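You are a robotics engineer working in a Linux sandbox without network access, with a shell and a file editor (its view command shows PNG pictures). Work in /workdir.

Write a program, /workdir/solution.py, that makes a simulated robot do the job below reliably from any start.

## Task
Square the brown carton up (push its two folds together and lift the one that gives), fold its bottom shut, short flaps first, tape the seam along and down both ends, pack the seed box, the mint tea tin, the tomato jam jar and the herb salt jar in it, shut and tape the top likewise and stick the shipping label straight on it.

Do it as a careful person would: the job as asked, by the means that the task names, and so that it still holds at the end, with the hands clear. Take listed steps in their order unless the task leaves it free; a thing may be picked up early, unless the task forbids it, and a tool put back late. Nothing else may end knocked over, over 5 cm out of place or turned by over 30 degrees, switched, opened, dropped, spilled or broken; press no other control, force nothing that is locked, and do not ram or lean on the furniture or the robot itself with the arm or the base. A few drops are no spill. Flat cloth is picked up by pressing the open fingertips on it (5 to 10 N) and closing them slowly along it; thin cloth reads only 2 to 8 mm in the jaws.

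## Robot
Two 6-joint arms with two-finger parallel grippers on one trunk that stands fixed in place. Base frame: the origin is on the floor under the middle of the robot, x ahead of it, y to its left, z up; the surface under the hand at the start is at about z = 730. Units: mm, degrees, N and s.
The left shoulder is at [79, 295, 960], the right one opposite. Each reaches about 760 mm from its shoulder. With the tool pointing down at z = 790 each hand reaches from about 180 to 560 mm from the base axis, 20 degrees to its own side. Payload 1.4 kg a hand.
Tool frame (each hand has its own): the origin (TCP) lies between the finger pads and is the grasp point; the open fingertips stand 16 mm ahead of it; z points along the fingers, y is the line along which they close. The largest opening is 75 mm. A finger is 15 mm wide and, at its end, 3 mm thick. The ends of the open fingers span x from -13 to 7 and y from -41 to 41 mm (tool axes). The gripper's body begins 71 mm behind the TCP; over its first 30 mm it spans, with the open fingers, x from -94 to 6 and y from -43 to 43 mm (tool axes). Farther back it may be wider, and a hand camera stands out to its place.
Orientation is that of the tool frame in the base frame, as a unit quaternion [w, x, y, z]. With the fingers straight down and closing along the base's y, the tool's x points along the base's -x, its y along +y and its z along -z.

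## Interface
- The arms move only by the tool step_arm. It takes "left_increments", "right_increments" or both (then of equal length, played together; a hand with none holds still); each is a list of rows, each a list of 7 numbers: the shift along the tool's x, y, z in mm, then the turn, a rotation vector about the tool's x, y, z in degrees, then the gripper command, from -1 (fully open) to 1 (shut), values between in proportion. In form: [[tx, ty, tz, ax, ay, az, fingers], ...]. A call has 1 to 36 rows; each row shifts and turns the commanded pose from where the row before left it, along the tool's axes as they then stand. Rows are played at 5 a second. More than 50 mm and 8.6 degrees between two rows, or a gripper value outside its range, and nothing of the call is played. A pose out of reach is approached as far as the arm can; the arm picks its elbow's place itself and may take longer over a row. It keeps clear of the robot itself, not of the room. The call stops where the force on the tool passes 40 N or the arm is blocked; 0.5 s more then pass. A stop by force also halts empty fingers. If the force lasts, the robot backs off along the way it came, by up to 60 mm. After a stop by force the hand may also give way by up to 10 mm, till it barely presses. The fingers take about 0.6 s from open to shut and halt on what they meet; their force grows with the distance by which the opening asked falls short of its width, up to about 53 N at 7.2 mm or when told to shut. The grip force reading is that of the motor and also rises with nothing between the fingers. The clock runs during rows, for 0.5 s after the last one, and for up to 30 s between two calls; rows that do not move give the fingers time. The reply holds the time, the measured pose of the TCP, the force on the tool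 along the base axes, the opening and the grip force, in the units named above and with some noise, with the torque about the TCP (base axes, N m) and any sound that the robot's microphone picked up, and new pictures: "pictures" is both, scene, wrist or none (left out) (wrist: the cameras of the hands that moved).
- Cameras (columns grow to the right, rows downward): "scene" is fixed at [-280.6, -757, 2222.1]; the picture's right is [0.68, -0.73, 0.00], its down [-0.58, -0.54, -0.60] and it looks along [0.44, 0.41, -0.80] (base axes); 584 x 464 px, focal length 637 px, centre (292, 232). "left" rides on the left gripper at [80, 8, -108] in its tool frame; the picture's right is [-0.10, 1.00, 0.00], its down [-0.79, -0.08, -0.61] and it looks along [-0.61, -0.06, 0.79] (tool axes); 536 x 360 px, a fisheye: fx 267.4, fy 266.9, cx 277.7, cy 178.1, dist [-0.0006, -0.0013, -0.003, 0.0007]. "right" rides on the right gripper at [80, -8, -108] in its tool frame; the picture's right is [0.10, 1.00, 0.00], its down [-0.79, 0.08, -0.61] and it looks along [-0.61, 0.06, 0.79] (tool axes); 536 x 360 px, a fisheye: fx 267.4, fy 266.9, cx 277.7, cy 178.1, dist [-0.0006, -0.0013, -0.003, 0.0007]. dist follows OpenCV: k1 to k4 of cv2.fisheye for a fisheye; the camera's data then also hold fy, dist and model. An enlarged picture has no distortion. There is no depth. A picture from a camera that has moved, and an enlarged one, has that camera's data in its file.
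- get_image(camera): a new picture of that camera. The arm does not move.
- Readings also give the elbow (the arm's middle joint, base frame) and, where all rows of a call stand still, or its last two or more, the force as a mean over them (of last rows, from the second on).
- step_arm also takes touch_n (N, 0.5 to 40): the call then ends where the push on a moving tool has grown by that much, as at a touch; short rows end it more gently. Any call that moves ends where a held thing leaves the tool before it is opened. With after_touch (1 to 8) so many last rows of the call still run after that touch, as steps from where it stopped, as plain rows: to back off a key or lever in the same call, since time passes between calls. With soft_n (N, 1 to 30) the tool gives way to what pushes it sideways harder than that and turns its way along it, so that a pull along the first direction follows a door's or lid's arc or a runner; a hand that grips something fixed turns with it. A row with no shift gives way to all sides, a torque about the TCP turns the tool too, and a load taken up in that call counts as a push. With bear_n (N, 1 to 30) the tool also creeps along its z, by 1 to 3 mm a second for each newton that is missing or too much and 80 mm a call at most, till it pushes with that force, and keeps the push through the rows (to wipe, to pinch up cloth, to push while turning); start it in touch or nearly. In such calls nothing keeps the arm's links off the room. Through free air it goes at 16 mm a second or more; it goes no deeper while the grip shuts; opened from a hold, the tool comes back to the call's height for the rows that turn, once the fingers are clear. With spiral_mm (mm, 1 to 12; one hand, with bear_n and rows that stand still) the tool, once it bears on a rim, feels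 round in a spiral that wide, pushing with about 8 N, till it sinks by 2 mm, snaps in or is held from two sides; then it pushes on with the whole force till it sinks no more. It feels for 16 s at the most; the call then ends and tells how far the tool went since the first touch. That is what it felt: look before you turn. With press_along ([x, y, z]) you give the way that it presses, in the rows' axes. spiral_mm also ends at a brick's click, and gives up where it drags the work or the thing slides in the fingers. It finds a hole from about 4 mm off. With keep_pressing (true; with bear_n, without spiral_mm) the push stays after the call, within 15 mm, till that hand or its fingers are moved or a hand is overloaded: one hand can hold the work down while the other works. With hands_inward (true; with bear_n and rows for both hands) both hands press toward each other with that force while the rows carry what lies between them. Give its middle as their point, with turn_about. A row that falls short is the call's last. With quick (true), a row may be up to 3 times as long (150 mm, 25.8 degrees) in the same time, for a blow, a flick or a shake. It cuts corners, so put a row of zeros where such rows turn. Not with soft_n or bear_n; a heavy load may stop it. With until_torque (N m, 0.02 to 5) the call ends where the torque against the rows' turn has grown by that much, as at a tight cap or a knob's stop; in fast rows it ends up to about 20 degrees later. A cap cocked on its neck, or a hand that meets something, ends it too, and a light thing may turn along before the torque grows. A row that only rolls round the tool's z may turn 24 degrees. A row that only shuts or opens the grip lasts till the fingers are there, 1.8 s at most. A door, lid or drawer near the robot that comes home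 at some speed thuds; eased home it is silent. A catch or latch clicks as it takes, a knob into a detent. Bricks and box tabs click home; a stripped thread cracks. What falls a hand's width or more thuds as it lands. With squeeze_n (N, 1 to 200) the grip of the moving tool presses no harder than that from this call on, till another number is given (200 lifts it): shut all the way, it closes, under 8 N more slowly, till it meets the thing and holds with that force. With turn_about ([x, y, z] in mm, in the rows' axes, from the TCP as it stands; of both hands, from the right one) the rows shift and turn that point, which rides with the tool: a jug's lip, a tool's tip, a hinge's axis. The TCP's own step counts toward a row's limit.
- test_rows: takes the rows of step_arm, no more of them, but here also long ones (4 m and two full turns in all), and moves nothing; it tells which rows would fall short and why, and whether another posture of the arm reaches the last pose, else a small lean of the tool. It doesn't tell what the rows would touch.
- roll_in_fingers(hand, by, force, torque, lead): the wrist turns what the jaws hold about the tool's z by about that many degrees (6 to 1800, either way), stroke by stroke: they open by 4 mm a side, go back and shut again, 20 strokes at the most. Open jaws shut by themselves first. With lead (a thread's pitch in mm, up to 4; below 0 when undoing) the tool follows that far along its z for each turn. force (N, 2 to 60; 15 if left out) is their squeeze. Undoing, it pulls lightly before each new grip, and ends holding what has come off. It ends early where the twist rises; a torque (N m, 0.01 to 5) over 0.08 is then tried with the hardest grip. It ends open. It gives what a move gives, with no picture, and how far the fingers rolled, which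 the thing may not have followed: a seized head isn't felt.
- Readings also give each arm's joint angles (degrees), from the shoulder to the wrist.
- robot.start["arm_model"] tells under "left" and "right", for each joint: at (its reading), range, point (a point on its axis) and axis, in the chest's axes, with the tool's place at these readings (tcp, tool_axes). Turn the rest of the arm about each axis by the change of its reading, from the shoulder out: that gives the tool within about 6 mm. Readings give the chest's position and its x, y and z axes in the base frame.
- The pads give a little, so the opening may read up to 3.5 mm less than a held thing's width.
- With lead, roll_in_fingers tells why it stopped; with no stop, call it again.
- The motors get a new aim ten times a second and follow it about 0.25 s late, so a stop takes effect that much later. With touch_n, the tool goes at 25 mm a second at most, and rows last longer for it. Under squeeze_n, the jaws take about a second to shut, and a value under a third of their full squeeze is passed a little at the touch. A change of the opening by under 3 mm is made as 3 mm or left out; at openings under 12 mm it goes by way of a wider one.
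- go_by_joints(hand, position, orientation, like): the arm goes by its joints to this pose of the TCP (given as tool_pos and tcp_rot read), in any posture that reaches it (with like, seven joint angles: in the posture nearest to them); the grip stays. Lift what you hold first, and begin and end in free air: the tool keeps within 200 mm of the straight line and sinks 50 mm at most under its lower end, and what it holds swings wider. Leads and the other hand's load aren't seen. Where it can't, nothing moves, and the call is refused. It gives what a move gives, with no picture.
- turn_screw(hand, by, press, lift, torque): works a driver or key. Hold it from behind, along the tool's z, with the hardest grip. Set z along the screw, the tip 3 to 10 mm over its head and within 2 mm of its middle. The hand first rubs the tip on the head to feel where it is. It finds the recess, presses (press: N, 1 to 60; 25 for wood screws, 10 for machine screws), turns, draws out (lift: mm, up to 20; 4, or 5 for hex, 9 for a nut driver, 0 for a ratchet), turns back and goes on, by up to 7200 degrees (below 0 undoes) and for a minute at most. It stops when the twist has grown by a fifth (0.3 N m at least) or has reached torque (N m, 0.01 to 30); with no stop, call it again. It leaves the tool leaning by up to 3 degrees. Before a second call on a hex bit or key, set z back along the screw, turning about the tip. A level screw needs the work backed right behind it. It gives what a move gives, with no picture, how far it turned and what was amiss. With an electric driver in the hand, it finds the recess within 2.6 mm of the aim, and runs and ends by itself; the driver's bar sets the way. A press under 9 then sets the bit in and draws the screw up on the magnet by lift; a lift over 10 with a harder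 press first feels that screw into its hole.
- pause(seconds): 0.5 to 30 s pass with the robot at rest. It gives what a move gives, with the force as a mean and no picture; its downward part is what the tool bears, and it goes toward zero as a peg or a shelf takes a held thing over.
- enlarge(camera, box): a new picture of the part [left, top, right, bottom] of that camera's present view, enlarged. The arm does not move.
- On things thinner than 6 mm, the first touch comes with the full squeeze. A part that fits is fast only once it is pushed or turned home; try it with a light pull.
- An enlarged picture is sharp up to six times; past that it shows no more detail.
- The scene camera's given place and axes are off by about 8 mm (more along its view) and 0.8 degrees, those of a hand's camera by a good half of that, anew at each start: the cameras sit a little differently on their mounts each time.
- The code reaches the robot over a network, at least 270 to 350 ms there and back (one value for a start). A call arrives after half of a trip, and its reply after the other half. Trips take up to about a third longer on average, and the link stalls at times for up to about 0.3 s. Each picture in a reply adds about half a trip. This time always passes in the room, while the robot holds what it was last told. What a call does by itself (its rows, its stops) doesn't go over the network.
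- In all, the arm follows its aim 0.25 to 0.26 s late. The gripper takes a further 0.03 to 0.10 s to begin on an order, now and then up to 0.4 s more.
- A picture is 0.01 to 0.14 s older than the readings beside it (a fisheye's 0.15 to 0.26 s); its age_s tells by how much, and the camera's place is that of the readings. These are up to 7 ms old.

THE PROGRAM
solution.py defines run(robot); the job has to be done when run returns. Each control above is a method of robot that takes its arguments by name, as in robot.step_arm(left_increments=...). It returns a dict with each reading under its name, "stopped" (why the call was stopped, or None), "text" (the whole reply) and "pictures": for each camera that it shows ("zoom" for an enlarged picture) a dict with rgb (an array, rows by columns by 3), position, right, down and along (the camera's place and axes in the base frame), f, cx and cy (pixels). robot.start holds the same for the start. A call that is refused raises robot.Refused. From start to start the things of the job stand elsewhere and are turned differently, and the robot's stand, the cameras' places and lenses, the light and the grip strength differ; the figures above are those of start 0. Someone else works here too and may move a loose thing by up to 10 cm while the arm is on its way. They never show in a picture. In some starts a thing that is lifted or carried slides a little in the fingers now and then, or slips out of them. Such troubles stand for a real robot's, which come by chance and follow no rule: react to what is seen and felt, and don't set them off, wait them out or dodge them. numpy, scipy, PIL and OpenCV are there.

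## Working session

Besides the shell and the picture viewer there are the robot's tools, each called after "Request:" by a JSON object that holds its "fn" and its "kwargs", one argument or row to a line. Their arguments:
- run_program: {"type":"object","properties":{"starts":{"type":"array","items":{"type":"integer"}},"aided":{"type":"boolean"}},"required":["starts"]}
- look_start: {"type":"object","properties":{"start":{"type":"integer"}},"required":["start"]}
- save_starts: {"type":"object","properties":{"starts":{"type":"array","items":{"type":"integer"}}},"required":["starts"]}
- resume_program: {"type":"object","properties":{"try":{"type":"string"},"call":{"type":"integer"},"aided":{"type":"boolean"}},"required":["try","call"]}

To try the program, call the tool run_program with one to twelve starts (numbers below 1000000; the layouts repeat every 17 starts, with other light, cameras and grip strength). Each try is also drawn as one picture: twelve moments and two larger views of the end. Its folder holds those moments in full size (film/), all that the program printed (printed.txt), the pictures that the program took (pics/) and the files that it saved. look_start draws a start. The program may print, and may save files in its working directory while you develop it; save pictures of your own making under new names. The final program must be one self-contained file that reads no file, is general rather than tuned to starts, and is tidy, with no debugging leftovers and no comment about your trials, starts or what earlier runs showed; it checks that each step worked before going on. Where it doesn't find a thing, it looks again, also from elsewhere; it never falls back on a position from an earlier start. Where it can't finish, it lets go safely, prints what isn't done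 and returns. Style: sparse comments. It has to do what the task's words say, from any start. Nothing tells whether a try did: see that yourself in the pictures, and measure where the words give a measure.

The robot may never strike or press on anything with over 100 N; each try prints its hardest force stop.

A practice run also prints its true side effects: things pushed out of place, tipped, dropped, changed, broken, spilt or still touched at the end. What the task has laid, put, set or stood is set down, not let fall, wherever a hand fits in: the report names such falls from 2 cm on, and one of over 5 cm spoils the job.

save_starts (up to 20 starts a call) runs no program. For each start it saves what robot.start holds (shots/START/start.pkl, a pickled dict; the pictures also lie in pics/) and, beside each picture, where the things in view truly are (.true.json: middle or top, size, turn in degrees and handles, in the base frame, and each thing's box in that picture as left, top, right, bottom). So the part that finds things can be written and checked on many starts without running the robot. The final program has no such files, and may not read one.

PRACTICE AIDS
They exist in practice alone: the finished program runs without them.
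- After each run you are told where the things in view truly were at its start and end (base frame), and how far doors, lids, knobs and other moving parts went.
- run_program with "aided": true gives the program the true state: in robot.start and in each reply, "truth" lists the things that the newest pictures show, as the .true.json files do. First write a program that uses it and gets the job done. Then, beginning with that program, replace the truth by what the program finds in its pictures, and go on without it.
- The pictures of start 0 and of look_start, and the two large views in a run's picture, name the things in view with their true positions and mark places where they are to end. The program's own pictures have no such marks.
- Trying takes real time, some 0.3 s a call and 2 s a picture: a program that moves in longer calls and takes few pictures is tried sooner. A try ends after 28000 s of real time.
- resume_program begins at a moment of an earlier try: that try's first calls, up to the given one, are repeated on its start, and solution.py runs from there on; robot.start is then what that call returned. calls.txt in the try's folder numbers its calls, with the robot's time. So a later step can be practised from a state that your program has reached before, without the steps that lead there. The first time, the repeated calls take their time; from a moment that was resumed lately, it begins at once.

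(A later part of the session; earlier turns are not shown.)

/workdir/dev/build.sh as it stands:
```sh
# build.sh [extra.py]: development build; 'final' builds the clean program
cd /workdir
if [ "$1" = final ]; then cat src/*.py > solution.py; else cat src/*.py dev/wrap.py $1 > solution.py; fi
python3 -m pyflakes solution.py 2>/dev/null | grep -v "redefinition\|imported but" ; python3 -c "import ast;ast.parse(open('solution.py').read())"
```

```bash
cd /workdir && cat dev/dr.sh && time sh dev/dr.sh 6 10 2>&1 | tail -60
```

```text
# dr.sh N..: dry runs, two at a time, without the expected item contacts
cd /workdir; echo $@ | tr ' ' '\n' | OMP_NUM_THREADS=1 xargs -P2 -I{} sh -c 'python3 dev/dryrun.py {} > /tmp/dr{}.txt 2>&1'
for s in $@; do cat /tmp/dr$s.txt; done | sed -E 's/(transfer|let_loose|set_down):[0-9]+\/[lr](toma|seed|mint|herb|table)-[0-9]+ ?//g; s/[a-z_]+:[0-9]+\/([lr]jump-[0-9]+|[lr]reach-0|rcart-[0-9]) ?//g; s/take_gun:[0-9]+\/rgun-1[0-9] ?//; s/take_label:[0-9]+\/llabe-[0-6] ?//g'
6 clock 1272 cpu 90 translto |0 slide |1 |2 true_ |3 settl(485,-135,41) shift |4 |5 settl(470,-165,8) translse transrse translmi transrmi transrto translhe transrhe |6 settl(485,-165,0) |7 settl(470,-135,36) |8 shift |9 settl(485,-135,30) |10
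    0 spread_flaps:1794/rreach-1 lay_tape:2141/arms-3 
10 clock 1190 cpu 127 translse |0 slide |1 |2 true_ |3 settl(425,-165,36) shift |4 settl(425,-195,16) |5 translse transrse transrmi transrto transrhe |6 settl(395,-210,-8) |7 settl(425,-165,31) |8 shift |9 settl(455,-195,30) |10
    raise_tube:1749/lbody-1 raise_tube:1750/lbody-1 raise_tube:1751/lbody-2 lay_tape:2141/arms-1 
real	2m8.357s
user	3m36.962s
sys	0m0.286s
```

```bash
cd /workdir && sed -n 40,215p src/h_items.py
```

```text
def reaching(hand, C, x, y, azimuth, lean, *grip):
    return grips(hand, (*planar(C @ frame(x, y, azimuth)), lean), *grip)


PACKING = Task([
    Reach('right', lambda C, _: [T for k in ((-6, 69, -90, 8, 56, -18), (-6, -70, 90, 8, 54, -18), (46, 0, 90, 20, 27, 0)) for T in reaching('right', C, *k, (0, 75, 190), FLOOR)], (0,), 60),
    *(Reach(h, lambda C, azimuth, h=h: reaching(h, C, *BESIDE[:2], azimuth, 0, 45, 0, (0, 75)), (0, 45, -45), 75) for h in SIDE), *CARRYING.values(),
], (0, -8, 8), ys=(-119, 255))


class Handling(Planning):
    def free_spots(self, name):
        """Places on bare table with room for an item and for the fingers around it."""
        return self.vacant(self.ground, name, 62)

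    def picks(self, name, hand, place, plan, floor=-np.inf):
        shape = self.known[name].parts
        azimuths = sorted(grip_azimuths(shape, place[2]), key=lambda a: abs(wrap(a - bearing_of(hand, place))))
        reach = Reach(hand, lambda _, spot: grips(hand, spot, plan.z, plan.tilt, (0, 35, 75)),
                      [(*place[:2], a) for a in azimuths], min(size_of(shape)[:2].min() + 20, 75))
        return self.ease(reach, None, self.obstacles(name) + [UNDER], floor)

    def puts(self, name, hand, spots, level):
        """For each way to hold the item, the best of the spots to set it down on."""
        size, parts, plans = size_of(self.known[name].parts), self.obstacles(name) + [UNDER], []
        if level > TABLE:  # more room is kept from the long flaps, whose edges catch the hand
            parts += carton_at(ON_BOTTOM, self.box + (0, 0, 0, 0, 3.5, 0, 3.5, 0))[1::6]
        for k, (z, tilt) in enumerate(itertools.product(np.maximum(size[2] - (14, 8), (22, 27)), TILTS)):
            reach = Reach(hand, lambda _, spot: grips(hand, spot, z, tilt, lifts_over(level), level), spots, size[:2].min() + 7)
            easy, put = self.ease(reach, None, parts, max([p.ease - 3 for p in plans], default=-np.inf) if level > TABLE else 0)
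            if put is not None:
                plans.append(Transfer((min(easy, 5.5) if tilt < 40 else min(easy - 0.7, 3)) - 0.04 * k, hand, tilt, z, None, put, level))
        return sorted(plans, key=lambda plan: -plan.ease)

    def with_pick(self, name, plans):
        best = Transfer(-np.inf)
        for plan in plans:
            if plan.ease > best.ease:
                easy, pick = self.picks(name, plan.hand, self.known[name].place, plan, best.ease)
                best = best if pick is None else plan._replace(ease=min(easy, plan.ease), pick=pick, pick_ease=easy)
        return best

    def find_again(self, name, views, hand):
        """Find a thing at its known place, near it, or else anywhere."""
        old = self.known[name]
        seen = examine(old.parts, old.place, views)
        for sure in (0.42, 0.38):
            if seen.score < sure:
                views = views + self.look(hand, around(old.place, 120, 40) + 30 * Z, 2, (260, 380), 0.3)
                seen = max(examine(old.parts, old.place, views), self.search(name, views, around(old.place, 150), True), key=lambda s: s.score)
        return self.note(name, seen) if seen.score > 0.27 else self.seek(name, views, True)

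    def transfer(self, name, plan):
        """Carry an item as planned; False if it is not where the plan took it to be."""
        hand, arm, old = plan.hand, self.arms[plan.hand], self.known[name]
        size, width = size_of(old.parts), size_of(old.parts)[:2].min()
        self.park(OTHER[hand])
        self.travel(hand, grips(hand, plan.pick, plan.z, plan.tilt, [75])[0], min(width + 20, 75), hold=2)
        self.find_again(name, [self.view(hand)], hand)
        seen = self.known[name]
        azimuth = min(grip_azimuths(seen.parts, seen.place[2]), key=lambda a: abs(wrap(a - plan.pick[2])))
        moved = distance((*seen.place[:2], wrap(azimuth - plan.pick[2])), (*plan.pick[:2], 0))
        if seen.parts is not old.parts or moved > 20 or self.picks(name, hand, seen.place, plan)[0] < min(plan.ease, 1) - 1.5:
            return False
        pick = grips(hand, (*seen.place[:2], azimuth), plan.z, plan.tilt, (0, 20, 45, 75))
        put = grips(hand, plan.put, plan.z, plan.tilt, lifts_over(plan.level), plan.level)
        if gap(arm.now(), pick[-1])[0] > 30:
            self.travel(hand, pick[-1])
        self.known[name] = seen._replace(score=0)
        try:
            self.move(**{hand: pick[2::-1]}, mm=14, hold=2)
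            self.jaws(hand, 0, hold=4, squeeze_n=35)
        except Trouble:
            self.let_loose(hand, width + 11, pick[-1])
            raise
        high = max(self.tip(hand, 0 * Z)[2] - pick[0][2, 3] - 4, 0)
        pick, put = ([shifted(T, high * Z) for T in poses] for poses in (pick, put))
        arm.carried = np.array([(*apply(inv(pick[0]), corners_of(self.things.pop(name)).mean(0)), size.max() / 2 + 5)])
        try:
            self.check_grip(hand, width)
            self.move(**{hand: pick[-1]}, mm=15)
            self.set_down(hand, put, width)
        except Slipped:
            self.known[name] = seen._replace(place=vec(*self.tip(hand)[:2], 0), score=0)
            self.let_loose(hand, width, put[-1])
            raise
        except Trouble:
            with suppress(Trouble):
                self.move(**{hand: [T for T in put if T[2, 3] > self.tip(hand, 0 * Z)[2]] or arm.now()}, mm=15)
            with suppress(Trouble):
                self.set_down(hand, pick, width)
            self.let_loose(hand, width, pick[-1])
            raise
        self.known[name] = seen._replace(place=vec(*plan.put[:2], seen.place[2] + plan.put[2] - azimuth))
        self.things[name] = placed(seen.parts, frame(*self.known[name].place, plan.level))
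        self.let_loose(hand, width, *put[1:])
        return True

    def set_down(self, hand, poses, width):
        self.travel(hand, poses[-1], hold=1, speed=0.8)
        self.check_grip(hand, width)
        self.move(**{hand: poses[:0:-1]}, mm=12, hold=1)
        self.move(**{hand: poses[0]}, mm=6, hold=2)
        if self.tip(hand, 0 * Z)[2] > poses[0][2, 3] + 12:
            raise Trouble('the hand does not get down')

    def let_loose(self, hand, width, *way_up):
        self.jaws(hand, min(width + 9, 75))
        self.arms[hand].release()
        if len(way_up) > 1:
            self.move(**{hand: list(way_up)}, mm=18)
        else:
            self.rise(hand, by=np.clip(way_up[0][2, 3] - self.tip(hand, 0 * Z)[2], 0, 150))

    def check_grip(self, hand, width):
        if abs(self.width(hand) + 1 - width) > 6:
            raise Slipped(f'the jaws read {self.width(hand)} mm')

    def drag(self, name, part, balls, force):
        """Draw a thing that is too far off to be gripped nearer, with a slanted finger over the far edge of its part, or else on top."""
        parts, corners, best = self.obstacles(name, 'beyond'), part.corners(), (-7, None, None)
        top = vec(*corners.mean(0)[:2], corners[:, 2].max() - 3)

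        def stroke(spot, toward, shift, tilt, roll):
            return [touch(pose(), spot + way * shift + up * Z, pointing(toward, tilt, roll), TIP, force * (pull * unit(shift) - press * Z))
                    for way, up, press, pull in ((0, 55, 0, 0), (0, 4, 0, 0), (0, 0, 1, 0), (1, 0, 1, 0.45), (1, 4, 0, 0), (1, 55, 0, 0))]

        for hand, turn in itertools.product(SIDE, (0, 20, -20, 40, -40)):
            toward = bearing_of(hand, top)
            shift, out = rot(Z, toward + turn) @ (-80 * X), rot(Z, toward)
            spots = [(top - 10 * out @ X + 3 * Z, 5)]
            for aside in (0, 12, -12, 22, -22, 30, -30)[:7 if len(part.outline) == 4 else 1]:
                under = grid(range(80), (aside - 8, aside, aside + 8), [0])
                under = under[part.distance(top + under @ out.T) < 0]
                if aside in under[:, 1]:
                    spots += [(top + out @ (under[:, 0].max() + over, aside, 3 - 0.4 * over), abs(aside) / 15 + 3 - over / 4) for over in (12, 6)]
            lane = clearance(np.vstack([balls_at(pose(way * shift), balls) for way in (0.5, 1)]), parts) / 2
            for spot, cost in spots if top[0] + shift[0] > self.edge + 45 else ():
                cost += abs(turn) / 40
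                if min(lane, 1) - cost > best[0]:
                    reach = Reach(hand, lambda _, o: stroke(*o), list(itertools.product([spot], [toward], [shift], (45, 52, 58), (90, -90))))
                    easy, option = self.ease(reach, None, parts, best[0] + cost)
                    best = max(best, (min(easy, lane, 1) - cost, hand, option), key=lambda b: b[0])
        _, hand, option = best
        if hand is None:
            return False
        aims = stroke(*option)
        self.park(OTHER[hand])
        self.travel(hand, aims[0], 0)
        self.move(**{hand: aims[1:3]}, mm=8, hold=2)
        self.move(**{hand: aims[3:]}, mm=7)
        self.note(name, self.known[name]._replace(place=self.known[name].place + option[2]))
        self.jaws(hand, 75, hold=0)
        self.find_again(name, self.look(hand, around(self.known[name].place, 60, 30) + 20 * Z), hand)
        return True

    def draw_near(self, name):
        highest = max(self.things[name], key=lambda part: part.corners()[:, 2].max())
        return self.drag(name, highest, np.array([(*self.known[name].place[:2], TABLE + 15, 38)]), 5)

    def aside(self, name):
        """The left hand's transfer of an item to another place, where it can be gripped in many ways."""
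        spots = [s for s in self.free_spots(name) if np.linalg.norm(s[:2] - self.known[name].place[:2]) > 60]
        spots = sorted(spots, key=lambda s: np.linalg.norm(s[:2] - (450, 270)))[:75:3]
        return self.with_pick(name, self.puts(name, 'left', [(*s[:2], bearing_of('left', s) + turn) for turn in (0, 50, -50) for s in spots], TABLE))

    def bring(self, name, choose):
        """Make the transfers that choose(number of rounds so far) plans, until it plans none or the item is packed."""
        wanted = 1
        awkward = lambda plan: plan.ease < -1 or plan.pick_ease < wanted
        for rounds in range(14):
            if self.known[name].score == 0:
                self.recover(name)
            plan = None if name in self.packed else choose(rounds)
            if plan is None:
```

```bash
cd /workdir && sed -n 150,260p src/i_carton.py
```

```text
        """The left hand folds the back flap, then the front flap; the right hand holds down what lies beneath."""
        C = self.crease_frame()
        tilt, azimuth = {s: self.option(PINCHING[s], C) for s in PINCHING}, self.option(IRONING, C)
        back, front = (lambda angle, *k, s=s: long_pinch(C, s, angle, tilt[s], *k) for s in (1, -1))
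        press = lambda *k: back_press(C, azimuth, *k)
        front_rest, back_rest = np.clip(self.box[[4, 6]], (0, -4), 33)
        self.park('left')
        if back_rest < 25:
            self.travel('right', iron(C, 110), 0)
            self.travel('left', back(back_rest, 55), 44)
            self.move(left=back(back_rest), right=iron(C, 55), mm=15, hold=1)
            self.jaws('left', 20, 0, squeeze_n=200)
            self.check_pinch('left')
            self.move(left=back(0), right=iron(C, -8), mm=10, hold=2)
            self.move(left=[back(a) for a in (10, 20, 30, 45)], mm=8, deg=5, hold=1)
            self.move(right=[iron(C, 40), iron(C, 85)], mm=15)
            self.move(left=[back(a) for a in (55, 65, 78)], right=[iron(C, 85), press(70), press(50)], mm=15, deg=5, hold=1)
            self.move(right=press(14, 3), mm=8, hold=2)
            self.jaws('left', 14)
            self.move(left=back(78, 50), mm=15)
            self.move(right=press(CARD + 3, 9), left=[back(78, 58, 15), back(40, 60, 10), front(front_rest, 60)], openings={'left': [44]}, deg=7.5)
        else:
            self.travel('right', press(85), 0)
            self.move(right=[press(45), press(14, 3), press(CARD + 3, 9)], mm=8)
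            self.travel('left', front(front_rest, 60), 44)
        self.move(left=front(front_rest), mm=15, hold=2)
        self.jaws('left', 20, 0, squeeze_n=200)
        self.check_pinch('left')
        self.move(left=[front(a) for a in (10, 20, 30, 40) if a > front_rest], mm=8, deg=4, hold=2)
        self.move(right=[press(20), press(90)], mm=12)
        self.move(left=[front(a) for a in (52, 65, 80)], mm=8, deg=5, hold=4)
        self.move(left=front(49), deg=5, hold=3, openings={'left': (0, 0, 0, 0, 0, 22)})
        self.move(left=front(49, 55), mm=15)

    def fold_shut(self):
        pulls = [104, 112, 120, 128] if self.top == ON_FLAPS else []
        shut = lambda: min(self.box[[4, 6]]) > 33
        short_flaps_in = lambda: min(self.box[[5, 7]]) > 40 and self.box[3] > 83
        skew = lambda: pulls and not 87.5 < self.box[3] < 95
        for _ in range(10):
            if shut():
                return
            if short_flaps_in():
                self.settle(FOLDING, leeway=3)
                self.attempt(self.fold_long)
                self.locate_standing(self.box, TENT, HALF, BEGUN, hands=['right'])
                continue
            if not skew():
                self.settle(FOLDING, leeway=4 if self.top == ON_FLAPS else 2)  # carrying skews the open tube
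            if skew():
                self.settle(TRUING_UP, leeway=4)
                self.attempt(self.true_up, pulls.pop(0))
                self.locate_standing(self.box, OPEN, BEGUN, hands=['right'])
            else:
                self.attempt(self.fold_short)
                self.locate_standing(self.box, BEGUN, OPEN, hands=['left'])
        raise Trouble('the flaps do not stay folded')

    def hold_sides(self, C, x, z, turns):
        aim = lambda h, *k: side_grip(C, h, x, z, turns[h], *k)
        self.approach({h: aim(h, 32) for h in SIDE})
        self.both(aim, [(0,)], mm=10, hold=1)
        self.both(aim, [(0, 11)], mm=10, hold=2)

    def side_turn(self, hand, C):
        parts = self.obstacles('carton')
        easy, turn = self.ease(CARRYING[hand], C, parts)
        return turn if easy > 0 else self.ease(CARRYING[hand]._replace(options=(turn, *FAR_TURNS)), C, parts)[1]

    def carry(self, goal):
        """Move the standing carton between two fingertips."""
        C, D = self.crease_frame(), frame(*goal, TABLE + self.top)
        first, last = ({h: self.side_turn(h, F) for h in SIDE} for F in (C, D))
        lift = 0 if self.packed else 10
        aim = lambda h, t, up, *k: side_grip(blend(C, D, t), h, 0, up - 34, first[h] + t * (last[h] - first[h]), *k)
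        self.hold_sides(C, 0, -34, first)
        self.both(aim, [(t, lift, 0, 11) for t in (0, 0.33, 0.67, 1)] + [(1, 0, 0, 11)], mm=10, deg=5, hold=2)
        self.both(aim, [(1, 0, 0), (1, 5, 32)], mm=10)

    def settle(self, task, leeway=0):
        """Bring the standing carton to a place that suits the task."""
        for _ in range(3):
            goal = self.place_for(task, self.top, self.box, self.obstacles('carton', *['gun'] * (task is TAPING)), ENOUGH - leeway)
            if distance(goal, self.box) < 8:
                return
            self.attempt(self.carry, goal)
            self.locate_moved(goal)

    def swing_round(self):
        """Quarter turns: lifted off centre between two fingertips, the carton swings round by its weight."""
        first = int(self.top == ON_WALL)
        C = frame(*self.box[:3], TABLE + ON_FLAPS) @ pose(-6.5 * first * X)
        turns = {h: self.option(TURNING[h], C) for h in SIDE}
        aim = lambda h, x, z, *k: side_grip(C, h, x, z, turns[h], *k)
        self.hold_sides(C, *PIVOTS[first][0], turns)
        for path, then in list(zip(PIVOTS, ([(*PIVOTS[1][0], 20), (*PIVOTS[1][0], 0)], [(0, -20, 45)])))[first:]:
            self.both(aim, [(*path[0], 0, 11)], mm=10, hold=2)
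            self.both(aim, [(*p, 0, 11) for p in path[1:-1]], mm=10, hold=3)
            self.both(aim, [(*path[-1], 0, 11)], mm=10, hold=2)
            self.both(aim, [(*path[-1], 0), (*path[-1], 22)] + then, mm=10, hold=1)

    def tape_on_top(self):
        """Tells the shut bottom from the open top, whose outlines are alike."""
        C = frame(*self.box[:3], TABLE + ON_FLAPS + CARD)
        seam, beside = (np.nan_to_num(share(self.views, 'tape', apply(C, grid(xs, range(-90, 91, 15), [0])))).mean() for xs in ((-8, 0, 8), (-60, -48, 48, 60)))
        return seam > beside + 0.35

    def turn_over(self):
        for _ in range(4):
            if self.top == ON_FLAPS:
                self.settle(TURNING_OVER)
```

```bash
cd /workdir && rm -rf /tmp/src073 && cp -r src /tmp/src073 && cat /tmp/t.py && sh dev/build.sh /tmp/t.py && tail -5 solution.py && python3 -c "import ast;ast.parse(open('solution.py').read())"
```

```text
def run(robot): develop(robot, shots=('ends',))
    for _, _, r in L:
        for p in (r.get('pictures') or {}).values():
            if isinstance(p['rgb'], bytes): p['rgb'] = cv2.imdecode(np.frombuffer(p['rgb'], np.uint8), 1)
    return L
def run(robot): develop(robot, shots=('ends',))
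```

Request:
{"fn": "run_program", "kwargs": {
  "starts": [74,78,51,54,60,29,32,87,90,79,76,98]
}}

```text
start 74: the program ran to its end; ended at 1091 s after 368 calls; force stops 1, the hardest at 40 N; side effects: none; picture: runs/073_start74/film.png
truly, at the start (base frame, mm): brown carton middle [468.0, -93.0, 732.0], turned -74.0 degrees; seed box middle [647.0, 27.0, 745.0], turned 126.0 degrees; brown carton inside top [425.0, -105.0, 813.0], turned -74.0 degrees; mint tea tin middle [450.0, 218.0, 762.0], turned -144.0 degrees; tomato jam jar middle [411.0, 108.0, 761.0], turned -159.0 degrees; herb salt jar middle [570.0, 338.0, 759.0], turned -17.0 degrees; shipping label middle [651.0, 180.0, 805.0], turned -92.0 degrees; brown carton left bottom flap middle [374.0, -84.0, 738.0], turned to 0.0 degrees (shut 90.0, open 0.0); brown carton front bottom flap middle [380.0, -118.0, 732.0], turned to 0.0 degrees (shut 90.0, open 0.0); brown carton left wall middle [458.0, -59.0, 738.0], turned to 2.0 degrees (shut 90.0, open 0.0); brown carton back bottom flap middle [426.0, -272.0, 741.0], turned to 0.0 degrees (shut 90.0, open 0.0); brown carton back wall middle [513.0, -246.0, 741.0], turned to 178.0 degrees (shut 90.0, open 0.0); brown carton left top flap middle [542.0, -34.0, 738.0], turned to 0.0 degrees (shut 90.0, open 0.0); brown carton front top flap middle [556.0, -67.0, 732.0], turned to 0.0 degrees (shut 90.0, open 0.0); wooden tray middle [530.0, 596.0, 747.0], turned -90.0 degrees; brown carton back top flap middle [601.0, -220.0, 741.0], turned to 0.0 degrees (shut 90.0, open 0.0)
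truly, at the end (base frame, mm): brown carton middle [422.0, -169.0, 861.0], turned -48.0 degrees; seed box middle [655.0, 27.0, 745.0], turned 120.0 degrees; mint tea tin middle [450.0, 218.0, 762.0], turned -144.0 degrees; tomato jam jar middle [643.0, 310.0, 761.0], turned 172.0 degrees; herb salt jar middle [570.0, 338.0, 759.0], turned -17.0 degrees; shipping label middle [651.0, 180.0, 805.0], turned -92.0 degrees; brown carton front bottom flap middle [441.0, -152.0, 944.0], turned to 38.3 degrees (shut 90.0, open 0.0); brown carton right bottom flap middle [534.0, -171.0, 910.0], turned to 87.2 degrees (shut 90.0, open 0.0); brown carton left bottom flap middle [432.0, -57.0, 910.0], turned to 87.1 degrees (shut 90.0, open 0.0); brown carton front top flap middle [422.0, -169.0, 770.0], turned to 0.0 degrees (shut 90.0, open 0.0); brown carton right wall middle [561.0, -201.0, 861.0], turned to 89.9 degrees (shut 90.0, open 0.0); brown carton back bottom flap middle [521.0, -81.0, 938.0], turned to 50.1 degrees (shut 90.0, open 0.0); brown carton left wall middle [405.0, -27.0, 861.0], turned to 89.9 degrees (shut 90.0, open 0.0); brown carton right top flap middle [560.0, -201.0, 774.0], turned to 0.6 degrees (shut 90.0, open 0.0); red tape gun middle [569.0, -481.0, 759.0], turned 51.0 degrees; brown carton back wall middle [544.0, -60.0, 861.0], turned to 90.1 degrees (shut 90.0, open 0.0)
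truly, parts that move: brown carton left bottom flap turns from 90 (shut) to 0 (open) degrees: 0 at the start, 0 to 109 on the way, 87.1 at the end; brown carton front bottom flap turns from 90 (shut) to 0 (open) degrees: 0 at the start, -1 to 74.7 on the way, 38.3 at the end; brown carton left wall turns from 90 (shut) to 0 (open) degrees: 2 at the start, 2 to 135 on the way, 89.9 at the end; brown carton back bottom flap turns from 90 (shut) to 0 (open) degrees: 0 at the start, -16.1 to 90.3 on the way, 50.1 at the end; brown carton back wall turns from 90 (shut) to 0 (open) degrees: 178 at the start, 45 to 178 on the way, 90.1 at the end; brown carton left top flap turns from 90 (shut) to 0 (open) degrees: 0 at the start, 0 to 0 on the way, -0 at the end; brown carton front top flap turns from 90 (shut) to 0 (open) degrees: 0 at the start, -0.3 to 1.4 on the way, 0 at the end; brown carton back top flap turns from 90 (shut) to 0 (open) degrees: 0 at the start, 0 to 3.8 on the way, 0.5 at the end
0:0 1:186 2:299 3:355 4:513 Mishap: the jaws read 0.0 mm
Mishap: the jaws read 0.0 mm
Mishap: the jaws read 0.0 mm
Mishap: stopped in row 7 (right hand): the held thing left the tool; the commanded pose is now the measured one
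Mishap: the jaws read 0.0 mm
Mishap: the jaws read 0.0 mm
Mishap: the jaws read 0.0 mm
Traceback (most recent call last):
  File "solution.py", line 2395, in develop
    step()
    ~~~~^^
  File "solution.py", line 2164, in tape
    self.with_gun(self.fetch_gun)
    ~~~~~~~~~~~~~^^^^^^^^^^^^^^^^
  File "solution.py", line 2087, in with_gun
    raise Trouble('the tape gun could not be handled')
<run_path>.Trouble: the tape gun could not be handled

t1090 real 2456 cpu 200

start 78: the program ran to its end; ended at 27 s after 13 calls; force stops 1, the hardest at 50 N; side effects: none; picture: runs/073_start78/film.png
truly, at the start (base frame, mm): brown carton middle [360.0, -237.0, 732.0], turned -90.0 degrees; seed box middle [383.0, -24.0, 745.0], turned -135.0 degrees; brown carton inside top [315.0, -237.0, 813.0], turned -90.0 degrees; mint tea tin middle [226.0, 143.0, 762.0], turned 56.0 degrees; tomato jam jar middle [228.0, -81.0, 761.0], turned 12.0 degrees; herb salt jar middle [342.0, 90.0, 759.0], turned 73.0 degrees; shipping label middle [495.0, 28.0, 805.0], turned -90.0 degrees; brown carton left wall middle [360.0, -202.0, 738.0], turned to 2.0 degrees (shut 90.0, open 0.0); wooden tray middle [380.0, 446.0, 747.0], turned -90.0 degrees; brown carton front bottom flap middle [269.0, -237.0, 732.0], turned to 0.0 degrees (shut 90.0, open 0.0); brown carton back wall middle [360.0, -397.0, 741.0], turned to 178.0 degrees (shut 90.0, open 0.0); brown carton left bottom flap middle [273.0, -202.0, 738.0], turned to 0.0 degrees (shut 90.0, open 0.0); brown carton front top flap middle [451.0, -237.0, 732.0], turned to 0.0 degrees (shut 90.0, open 0.0); brown carton back bottom flap middle [269.0, -397.0, 741.0], turned to 0.0 degrees (shut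 90.0, open 0.0); brown carton left top flap middle [447.0, -202.0, 738.0], turned to 0.0 degrees (shut 90.0, open 0.0); brown carton back top flap middle [451.0, -397.0, 741.0], turned to 0.0 degrees (shut 90.0, open 0.0)
truly, at the end (base frame, mm): brown carton middle [360.0, -237.0, 732.0], turned -90.0 degrees; seed box middle [383.0, -24.0, 745.0], turned -135.0 degrees; brown carton inside top [315.0, -237.0, 813.0], turned -90.0 degrees; mint tea tin middle [226.0, 143.0, 762.0], turned 56.0 degrees; tomato jam jar middle [228.0, -81.0, 761.0], turned 12.0 degrees; herb salt jar middle [342.0, 90.0, 759.0], turned 73.0 degrees; shipping label middle [495.0, 28.0, 805.0], turned -90.0 degrees; brown carton back bottom flap middle [269.0, -397.0, 741.0], turned to 0.0 degrees (shut 90.0, open 0.0); brown carton back wall middle [360.0, -397.0, 741.0], turned to 178.0 degrees (shut 90.0, open 0.0); wooden tray middle [380.0, 446.0, 747.0], turned -90.0 degrees; brown carton front bottom flap middle [269.0, -237.0, 732.0], turned to 0.0 degrees (shut 90.0, open 0.0); brown carton left bottom flap middle [273.0, -202.0, 738.0], turned to 0.0 degrees (shut 90.0, open 0.0); brown carton back top flap middle [451.0, -397.0, 741.0], turned to 0.0 degrees (shut 90.0, open 0.0); brown carton left wall middle [360.0, -202.0, 738.0], turned to 2.0 degrees (shut 90.0, open 0.0); brown carton front top flap middle [451.0, -237.0, 732.0], turned to 0.0 degrees (shut 90.0, open 0.0); brown carton left top flap middle [447.0, -202.0, 738.0], turned to 0.0 degrees (shut 90.0, open 0.0)
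truly, parts that move: brown carton left wall turns from 90 (shut) to 0 (open) degrees: 2 at the start, 2 to 2 on the way, 2 at the end; brown carton front bottom flap turns from 90 (shut) to 0 (open) degrees: 0 at the start, 0 to 0 on the way, 0 at the end; brown carton back wall turns from 90 (shut) to 0 (open) degrees: 178 at the start, 178 to 178 on the way, 178 at the end; brown carton left bottom flap turns from 90 (shut) to 0 (open) degrees: 0 at the start, 0 to 0 on the way, 0 at the end; brown carton front top flap turns from 90 (shut) to 0 (open) degrees: 0 at the start, 0 to 0 on the way, 0 at the end; brown carton back bottom flap turns from 90 (shut) to 0 (open) degrees: 0 at the start, 0 to 0 on the way, 0 at the end; brown carton left top flap turns from 90 (shut) to 0 (open) degrees: 0 at the start, 0 to 0 on the way, 0 at the end; brown carton back top flap turns from 90 (shut) to 0 (open) degrees: 0 at the start, 0 to 0 on the way, 0 at the end
0:0 ^^^^^^^^^^^^^^^^^^^^^^^^^^^^^^^^^^
  File "solution.py", line 2339, in wrapped
    try: r = f(*a, **k)
             ~^^^^^^^^^
  File "solution.py", line 360, in play
    raise (Slipped if 'left the tool' in stopped else Trouble)(stopped)
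<run_path>.Trouble: stopped in row 6 (right hand): the force on the tool passed its limit at 50 N (the readings are from after the stop); the commanded pose is now the measured one

t27 real 69 cpu 4

start 51: the program ran to its end; ended at 1615 s after 520 calls; force stops 0; side effects: none; picture: runs/073_start51/film.png
truly, at the start (base frame, mm): brown carton middle [470.0, -60.0, 732.0], turned -81.0 degrees; seed box middle [288.0, 249.0, 745.0], turned -76.0 degrees; brown carton inside top [426.0, -67.0, 813.0], turned -81.0 degrees; mint tea tin middle [390.0, 373.0, 762.0], turned -130.0 degrees; tomato jam jar middle [469.0, 135.0, 761.0], turned -78.0 degrees; herb salt jar middle [366.0, 252.0, 759.0], turned -85.0 degrees; shipping label middle [591.0, 244.0, 805.0], turned -64.0 degrees; brown carton left bottom flap middle [378.0, -40.0, 738.0], turned to 0.0 degrees (shut 90.0, open 0.0); brown carton front bottom flap middle [380.0, -75.0, 732.0], turned to 0.0 degrees (shut 90.0, open 0.0); brown carton left wall middle [465.0, -25.0, 738.0], turned to 2.0 degrees (shut 90.0, open 0.0); brown carton back bottom flap middle [407.0, -233.0, 741.0], turned to 0.0 degrees (shut 90.0, open 0.0); brown carton right bottom flap middle [416.0, -267.0, 735.0], turned to -0.0 degrees (shut 90.0, open 0.0); brown carton back wall middle [497.0, -217.0, 741.0], turned to 178.0 degrees (shut 90.0, open 0.0); label feeder middle [615.0, 255.0, 767.0], turned -64.0 degrees; brown carton left top flap middle [551.0, -11.0, 738.0], turned to 0.0 degrees (shut 90.0, open 0.0); brown carton front top flap middle [560.0, -45.0, 732.0], turned to 0.0 degrees (shut 90.0, open 0.0)
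truly, at the end (base frame, mm): brown carton middle [498.0, -123.0, 782.0], turned -63.0 degrees; shipping label middle [390.0, -176.0, 835.0], turned -153.0 degrees; brown carton back top flap middle [389.0, -180.0, 833.0], turned to 90.1 degrees (shut 90.0, open 0.0); brown carton right top flap middle [460.0, -229.0, 829.0], turned to 89.8 degrees (shut 90.0, open 0.0); brown carton back wall middle [353.0, -199.0, 782.0], turned to 90.1 degrees (shut 90.0, open 0.0); brown carton right wall middle [479.0, -265.0, 782.0], turned to 89.9 degrees (shut 90.0, open 0.0); brown carton front top flap middle [462.0, -142.0, 833.0], turned to 90.1 degrees (shut 90.0, open 0.0); brown carton left top flap middle [391.0, -93.0, 829.0], turned to 89.8 degrees (shut 90.0, open 0.0); brown carton back bottom flap middle [389.0, -180.0, 732.0], turned to 90.0 degrees (shut 90.0, open 0.0); red tape gun middle [482.0, -473.0, 759.0], turned 27.0 degrees; brown carton left wall middle [372.0, -57.0, 782.0], turned to 89.9 degrees (shut 90.0, open 0.0); label feeder middle [615.0, 255.0, 767.0], turned -64.0 degrees; wooden tray middle [430.0, 646.0, 747.0], turned -90.0 degrees
truly, parts that move: brown carton left bottom flap turns from 90 (shut) to 0 (open) degrees: 0 at the start, 0 to 112 on the way, 89.7 at the end; brown carton front bottom flap turns from 90 (shut) to 0 (open) degrees: 0 at the start, -12.2 to 90.3 on the way, 90 at the end; brown carton left wall turns from 90 (shut) to 0 (open) degrees: 2 at the start, 2 to 135 on the way, 89.9 at the end; brown carton back bottom flap turns from 90 (shut) to 0 (open) degrees: 0 at the start, -17.3 to 90.3 on the way, 90 at the end; brown carton right bottom flap turns from 90 (shut) to 0 (open) degrees: -0 at the start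, -0 to 109.4 on the way, 89.7 at the end; brown carton back wall turns from 90 (shut) to 0 (open) degrees: 178 at the start, 45 to 178 on the way, 90.1 at the end; brown carton left top flap turns from 90 (shut) to 0 (open) degrees: 0 at the start, 0 to 101.3 on the way, 89.8 at the end; brown carton front top flap turns from 90 (shut) to 0 (open) degrees: 0 at the start, -11.1 to 90.3 on the way, 90.1 at the end
0:0 1:156 2:269 3:333 4:500 5:683 6:762 7:1174 8:1326 9:1487 10:1508 END
t1615 real 3853 cpu 217

start 54: the program ran to its end; ended at 1508 s after 489 calls; force stops 0; side effects: none; picture: runs/073_start54/film.png
truly, at the start (base frame, mm): brown carton middle [360.0, -37.0, 732.0], turned -90.0 degrees; seed box middle [362.0, 190.0, 745.0], turned 49.0 degrees; brown carton inside top [315.0, -37.0, 813.0], turned -90.0 degrees; mint tea tin middle [224.0, 257.0, 762.0], turned -140.0 degrees; tomato jam jar middle [217.0, 124.0, 761.0], turned 69.0 degrees; herb salt jar middle [380.0, 317.0, 759.0], turned 9.0 degrees; shipping label middle [495.0, 228.0, 805.0], turned -90.0 degrees; brown carton left bottom flap middle [273.0, -2.0, 738.0], turned to 0.0 degrees (shut 90.0, open 0.0); brown carton front bottom flap middle [269.0, -37.0, 732.0], turned to 0.0 degrees (shut 90.0, open 0.0); brown carton left wall middle [360.0, -2.0, 738.0], turned to 2.0 degrees (shut 90.0, open 0.0); brown carton back bottom flap middle [269.0, -197.0, 741.0], turned to 0.0 degrees (shut 90.0, open 0.0); brown carton back wall middle [360.0, -197.0, 741.0], turned to 178.0 degrees (shut 90.0, open 0.0); brown carton left top flap middle [447.0, -2.0, 738.0], turned to 0.0 degrees (shut 90.0, open 0.0); brown carton front top flap middle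 [451.0, -37.0, 732.0], turned to 0.0 degrees (shut 90.0, open 0.0); brown carton right bottom flap middle [273.0, -232.0, 735.0], turned to -0.0 degrees (shut 90.0, open 0.0); brown carton right wall middle [360.0, -232.0, 735.0], turned to 2.0 degrees (shut 90.0, open 0.0)
truly, at the end (base frame, mm): brown carton middle [511.0, -60.0, 782.0], turned -56.0 degrees; shipping label middle [413.0, -125.0, 835.0], turned -147.0 degrees; brown carton back top flap middle [409.0, -129.0, 833.0], turned to 90.0 degrees (shut 90.0, open 0.0); red tape gun middle [391.0, -453.0, 759.0], turned 4.0 degrees; brown carton back wall middle [375.0, -151.0, 782.0], turned to 90.2 degrees (shut 90.0, open 0.0); brown carton right top flap middle [486.0, -169.0, 829.0], turned to 89.8 degrees (shut 90.0, open 0.0); brown carton right wall middle [508.0, -203.0, 782.0], turned to 89.8 degrees (shut 90.0, open 0.0); brown carton front top flap middle [477.0, -82.0, 833.0], turned to 90.1 degrees (shut 90.0, open 0.0); brown carton left top flap middle [401.0, -42.0, 829.0], turned to 89.8 degrees (shut 90.0, open 0.0); label feeder middle [521.0, 228.0, 767.0], turned -90.0 degrees; brown carton left wall middle [378.0, -9.0, 782.0], turned to 89.8 degrees (shut 90.0, open 0.0); wooden tray middle [380.0, 646.0, 747.0], turned -90.0 degrees
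truly, parts that move: brown carton left bottom flap turns from 90 (shut) to 0 (open) degrees: 0 at the start, 0 to 111.5 on the way, 89.7 at the end; brown carton front bottom flap turns from 90 (shut) to 0 (open) degrees: 0 at the start, 0 to 90.3 on the way, 90 at the end; brown carton left wall turns from 90 (shut) to 0 (open) degrees: 2 at the start, 2 to 135 on the way, 89.8 at the end; brown carton back bottom flap turns from 90 (shut) to 0 (open) degrees: 0 at the start, -16.7 to 90.3 on the way, 90 at the end; brown carton back wall turns from 90 (shut) to 0 (open) degrees: 178 at the start, 45 to 178 on the way, 90.2 at the end; brown carton left top flap turns from 90 (shut) to 0 (open) degrees: 0 at the start, 0 to 97.5 on the way, 89.8 at the end; brown carton front top flap turns from 90 (shut) to 0 (open) degrees: 0 at the start, -11 to 90.3 on the way, 90.1 at the end; brown carton right bottom flap turns from 90 (shut) to 0 (open) degrees: -0 at the start, -0 to 105.8 on the way, 89.7 at the end
0:0 1:83 2:265 3:318 4:443 5:630 6:708 7:1062 8:1215 9:1380 10:1402 END
t1508 real 3550 cpu 166

start 60: the program ran to its end; ended at 1580 s after 520 calls; force stops 0; side effects: none; picture: runs/073_start60/film.png
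truly, at the start (base frame, mm): brown carton middle [453.0, -174.0, 732.0], turned -88.0 degrees; seed box middle [477.0, 38.0, 745.0], turned 156.0 degrees; brown carton inside top [409.0, -175.0, 813.0], turned -88.0 degrees; mint tea tin middle [445.0, 260.0, 762.0], turned 140.0 degrees; tomato jam jar middle [415.0, 132.0, 761.0], turned 26.0 degrees; herb salt jar middle [563.0, 115.0, 759.0], turned 98.0 degrees; shipping label middle [659.0, 65.0, 805.0], turned -98.0 degrees; brown carton left bottom flap middle [365.0, -142.0, 738.0], turned to 0.0 degrees (shut 90.0, open 0.0); brown carton front bottom flap middle [362.0, -177.0, 732.0], turned to 0.0 degrees (shut 90.0, open 0.0); brown carton back bottom flap middle [367.0, -337.0, 741.0], turned to 0.0 degrees (shut 90.0, open 0.0); brown carton left wall middle [452.0, -138.0, 738.0], turned to 2.0 degrees (shut 90.0, open 0.0); brown carton right bottom flap middle [373.0, -372.0, 735.0], turned to -0.0 degrees (shut 90.0, open 0.0); wooden tray middle [530.0, 546.0, 747.0], turned -90.0 degrees; brown carton back wall middle [459.0, -333.0, 741.0], turned to 178.0 degrees (shut 90.0, open 0.0); brown carton right wall middle [460.0, -369.0, 735.0], turned to 2.0 degrees (shut 90.0, open 0.0); brown carton left top flap middle [539.0, -135.0, 738.0], turned to 0.0 degrees (shut 90.0, open 0.0)
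truly, at the end (base frame, mm): brown carton middle [561.0, -158.0, 782.0], turned -79.0 degrees; shipping label middle [447.0, -186.0, 835.0], turned -169.0 degrees; brown carton back top flap middle [440.0, -180.0, 833.0], turned to 90.0 degrees (shut 90.0, open 0.0); brown carton right top flap middle [494.0, -247.0, 829.0], turned to 89.8 degrees (shut 90.0, open 0.0); brown carton back wall middle [400.0, -187.0, 782.0], turned to 90.0 degrees (shut 90.0, open 0.0); brown carton right wall middle [502.0, -287.0, 782.0], turned to 90.0 degrees (shut 90.0, open 0.0); brown carton front top flap middle [521.0, -165.0, 833.0], turned to 90.0 degrees (shut 90.0, open 0.0); brown carton left top flap middle [466.0, -98.0, 829.0], turned to 89.7 degrees (shut 90.0, open 0.0); brown carton back bottom flap middle [440.0, -180.0, 732.0], turned to 90.0 degrees (shut 90.0, open 0.0); brown carton left wall middle [459.0, -58.0, 782.0], turned to 90.0 degrees (shut 90.0, open 0.0); wooden tray middle [530.0, 546.0, 747.0], turned -90.0 degrees; red tape gun middle [542.0, -558.0, 759.0], turned 27.0 degrees
truly, parts that move: brown carton left bottom flap turns from 90 (shut) to 0 (open) degrees: 0 at the start, 0 to 111.3 on the way, 89.7 at the end; brown carton front bottom flap turns from 90 (shut) to 0 (open) degrees: 0 at the start, -0.5 to 90.3 on the way, 90 at the end; brown carton back bottom flap turns from 90 (shut) to 0 (open) degrees: 0 at the start, -9.3 to 90.3 on the way, 90 at the end; brown carton left wall turns from 90 (shut) to 0 (open) degrees: 2 at the start, 2 to 135 on the way, 90 at the end; brown carton right bottom flap turns from 90 (shut) to 0 (open) degrees: -0 at the start, -0 to 112.4 on the way, 89.7 at the end; brown carton back wall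 turns from 90 (shut) to 0 (open) degrees: 178 at the start, 45 to 178 on the way, 90 at the end; brown carton right wall turns from 90 (shut) to 0 (open) degrees: 2 at the start, 2 to 135 on the way, 90 at the end; brown carton left top flap turns from 90 (shut) to 0 (open) degrees: 0 at the start, 0 to 100 on the way, 89.7 at the end
0:0 1:176 2:256 3:345 4:513 5:686 6:767 7:1139 8:1286 9:1448 10:1448 END
t1580 real 3754 cpu 197

start 29: the program ran to its end; ended at 1471 s after 489 calls; force stops 0; side effects: none; picture: runs/073_start29/film.png
truly, at the start (base frame, mm): brown carton middle [460.0, -37.0, 732.0], turned -90.0 degrees; seed box middle [465.0, 325.0, 745.0], turned -44.0 degrees; brown carton inside top [415.0, -37.0, 813.0], turned -90.0 degrees; mint tea tin middle [558.0, 115.0, 762.0], turned -152.0 degrees; tomato jam jar middle [316.0, 176.0, 761.0], turned 70.0 degrees; herb salt jar middle [370.0, 278.0, 759.0], turned -84.0 degrees; shipping label middle [595.0, 228.0, 805.0], turned -90.0 degrees; brown carton front bottom flap middle [369.0, -37.0, 732.0], turned to 0.0 degrees (shut 90.0, open 0.0); brown carton left bottom flap middle [373.0, -2.0, 738.0], turned to 0.0 degrees (shut 90.0, open 0.0); brown carton back bottom flap middle [369.0, -197.0, 741.0], turned to 0.0 degrees (shut 90.0, open 0.0); brown carton right bottom flap middle [373.0, -232.0, 735.0], turned to -0.0 degrees (shut 90.0, open 0.0); brown carton left wall middle [460.0, -2.0, 738.0], turned to 2.0 degrees (shut 90.0, open 0.0); brown carton back wall middle [460.0, -197.0, 741.0], turned to 178.0 degrees (shut 90.0, open 0.0); brown carton right wall middle [460.0, -232.0, 735.0], turned to 2.0 degrees (shut 90.0, open 0.0); label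 feeder middle [621.0, 228.0, 767.0], turned -90.0 degrees; brown carton left top flap middle [547.0, -2.0, 738.0], turned to 0.0 degrees (shut 90.0, open 0.0)
truly, at the end (base frame, mm): brown carton middle [541.0, -59.0, 782.0], turned -50.0 degrees; shipping label middle [449.0, -136.0, 835.0], turned -141.0 degrees; brown carton back top flap middle [443.0, -134.0, 833.0], turned to 90.0 degrees (shut 90.0, open 0.0); brown carton back wall middle [412.0, -160.0, 782.0], turned to 87.8 degrees (shut 90.0, open 0.0); brown carton right top flap middle [527.0, -167.0, 829.0], turned to 89.8 degrees (shut 90.0, open 0.0); red tape gun middle [494.0, -453.0, 759.0], turned 4.0 degrees; brown carton left top flap middle [426.0, -53.0, 829.0], turned to 89.8 degrees (shut 90.0, open 0.0); brown carton right wall middle [552.0, -199.0, 782.0], turned to 92.2 degrees (shut 90.0, open 0.0); brown carton front top flap middle [510.0, -86.0, 833.0], turned to 90.1 degrees (shut 90.0, open 0.0); brown carton left wall middle [401.0, -21.0, 782.0], turned to 92.2 degrees (shut 90.0, open 0.0)
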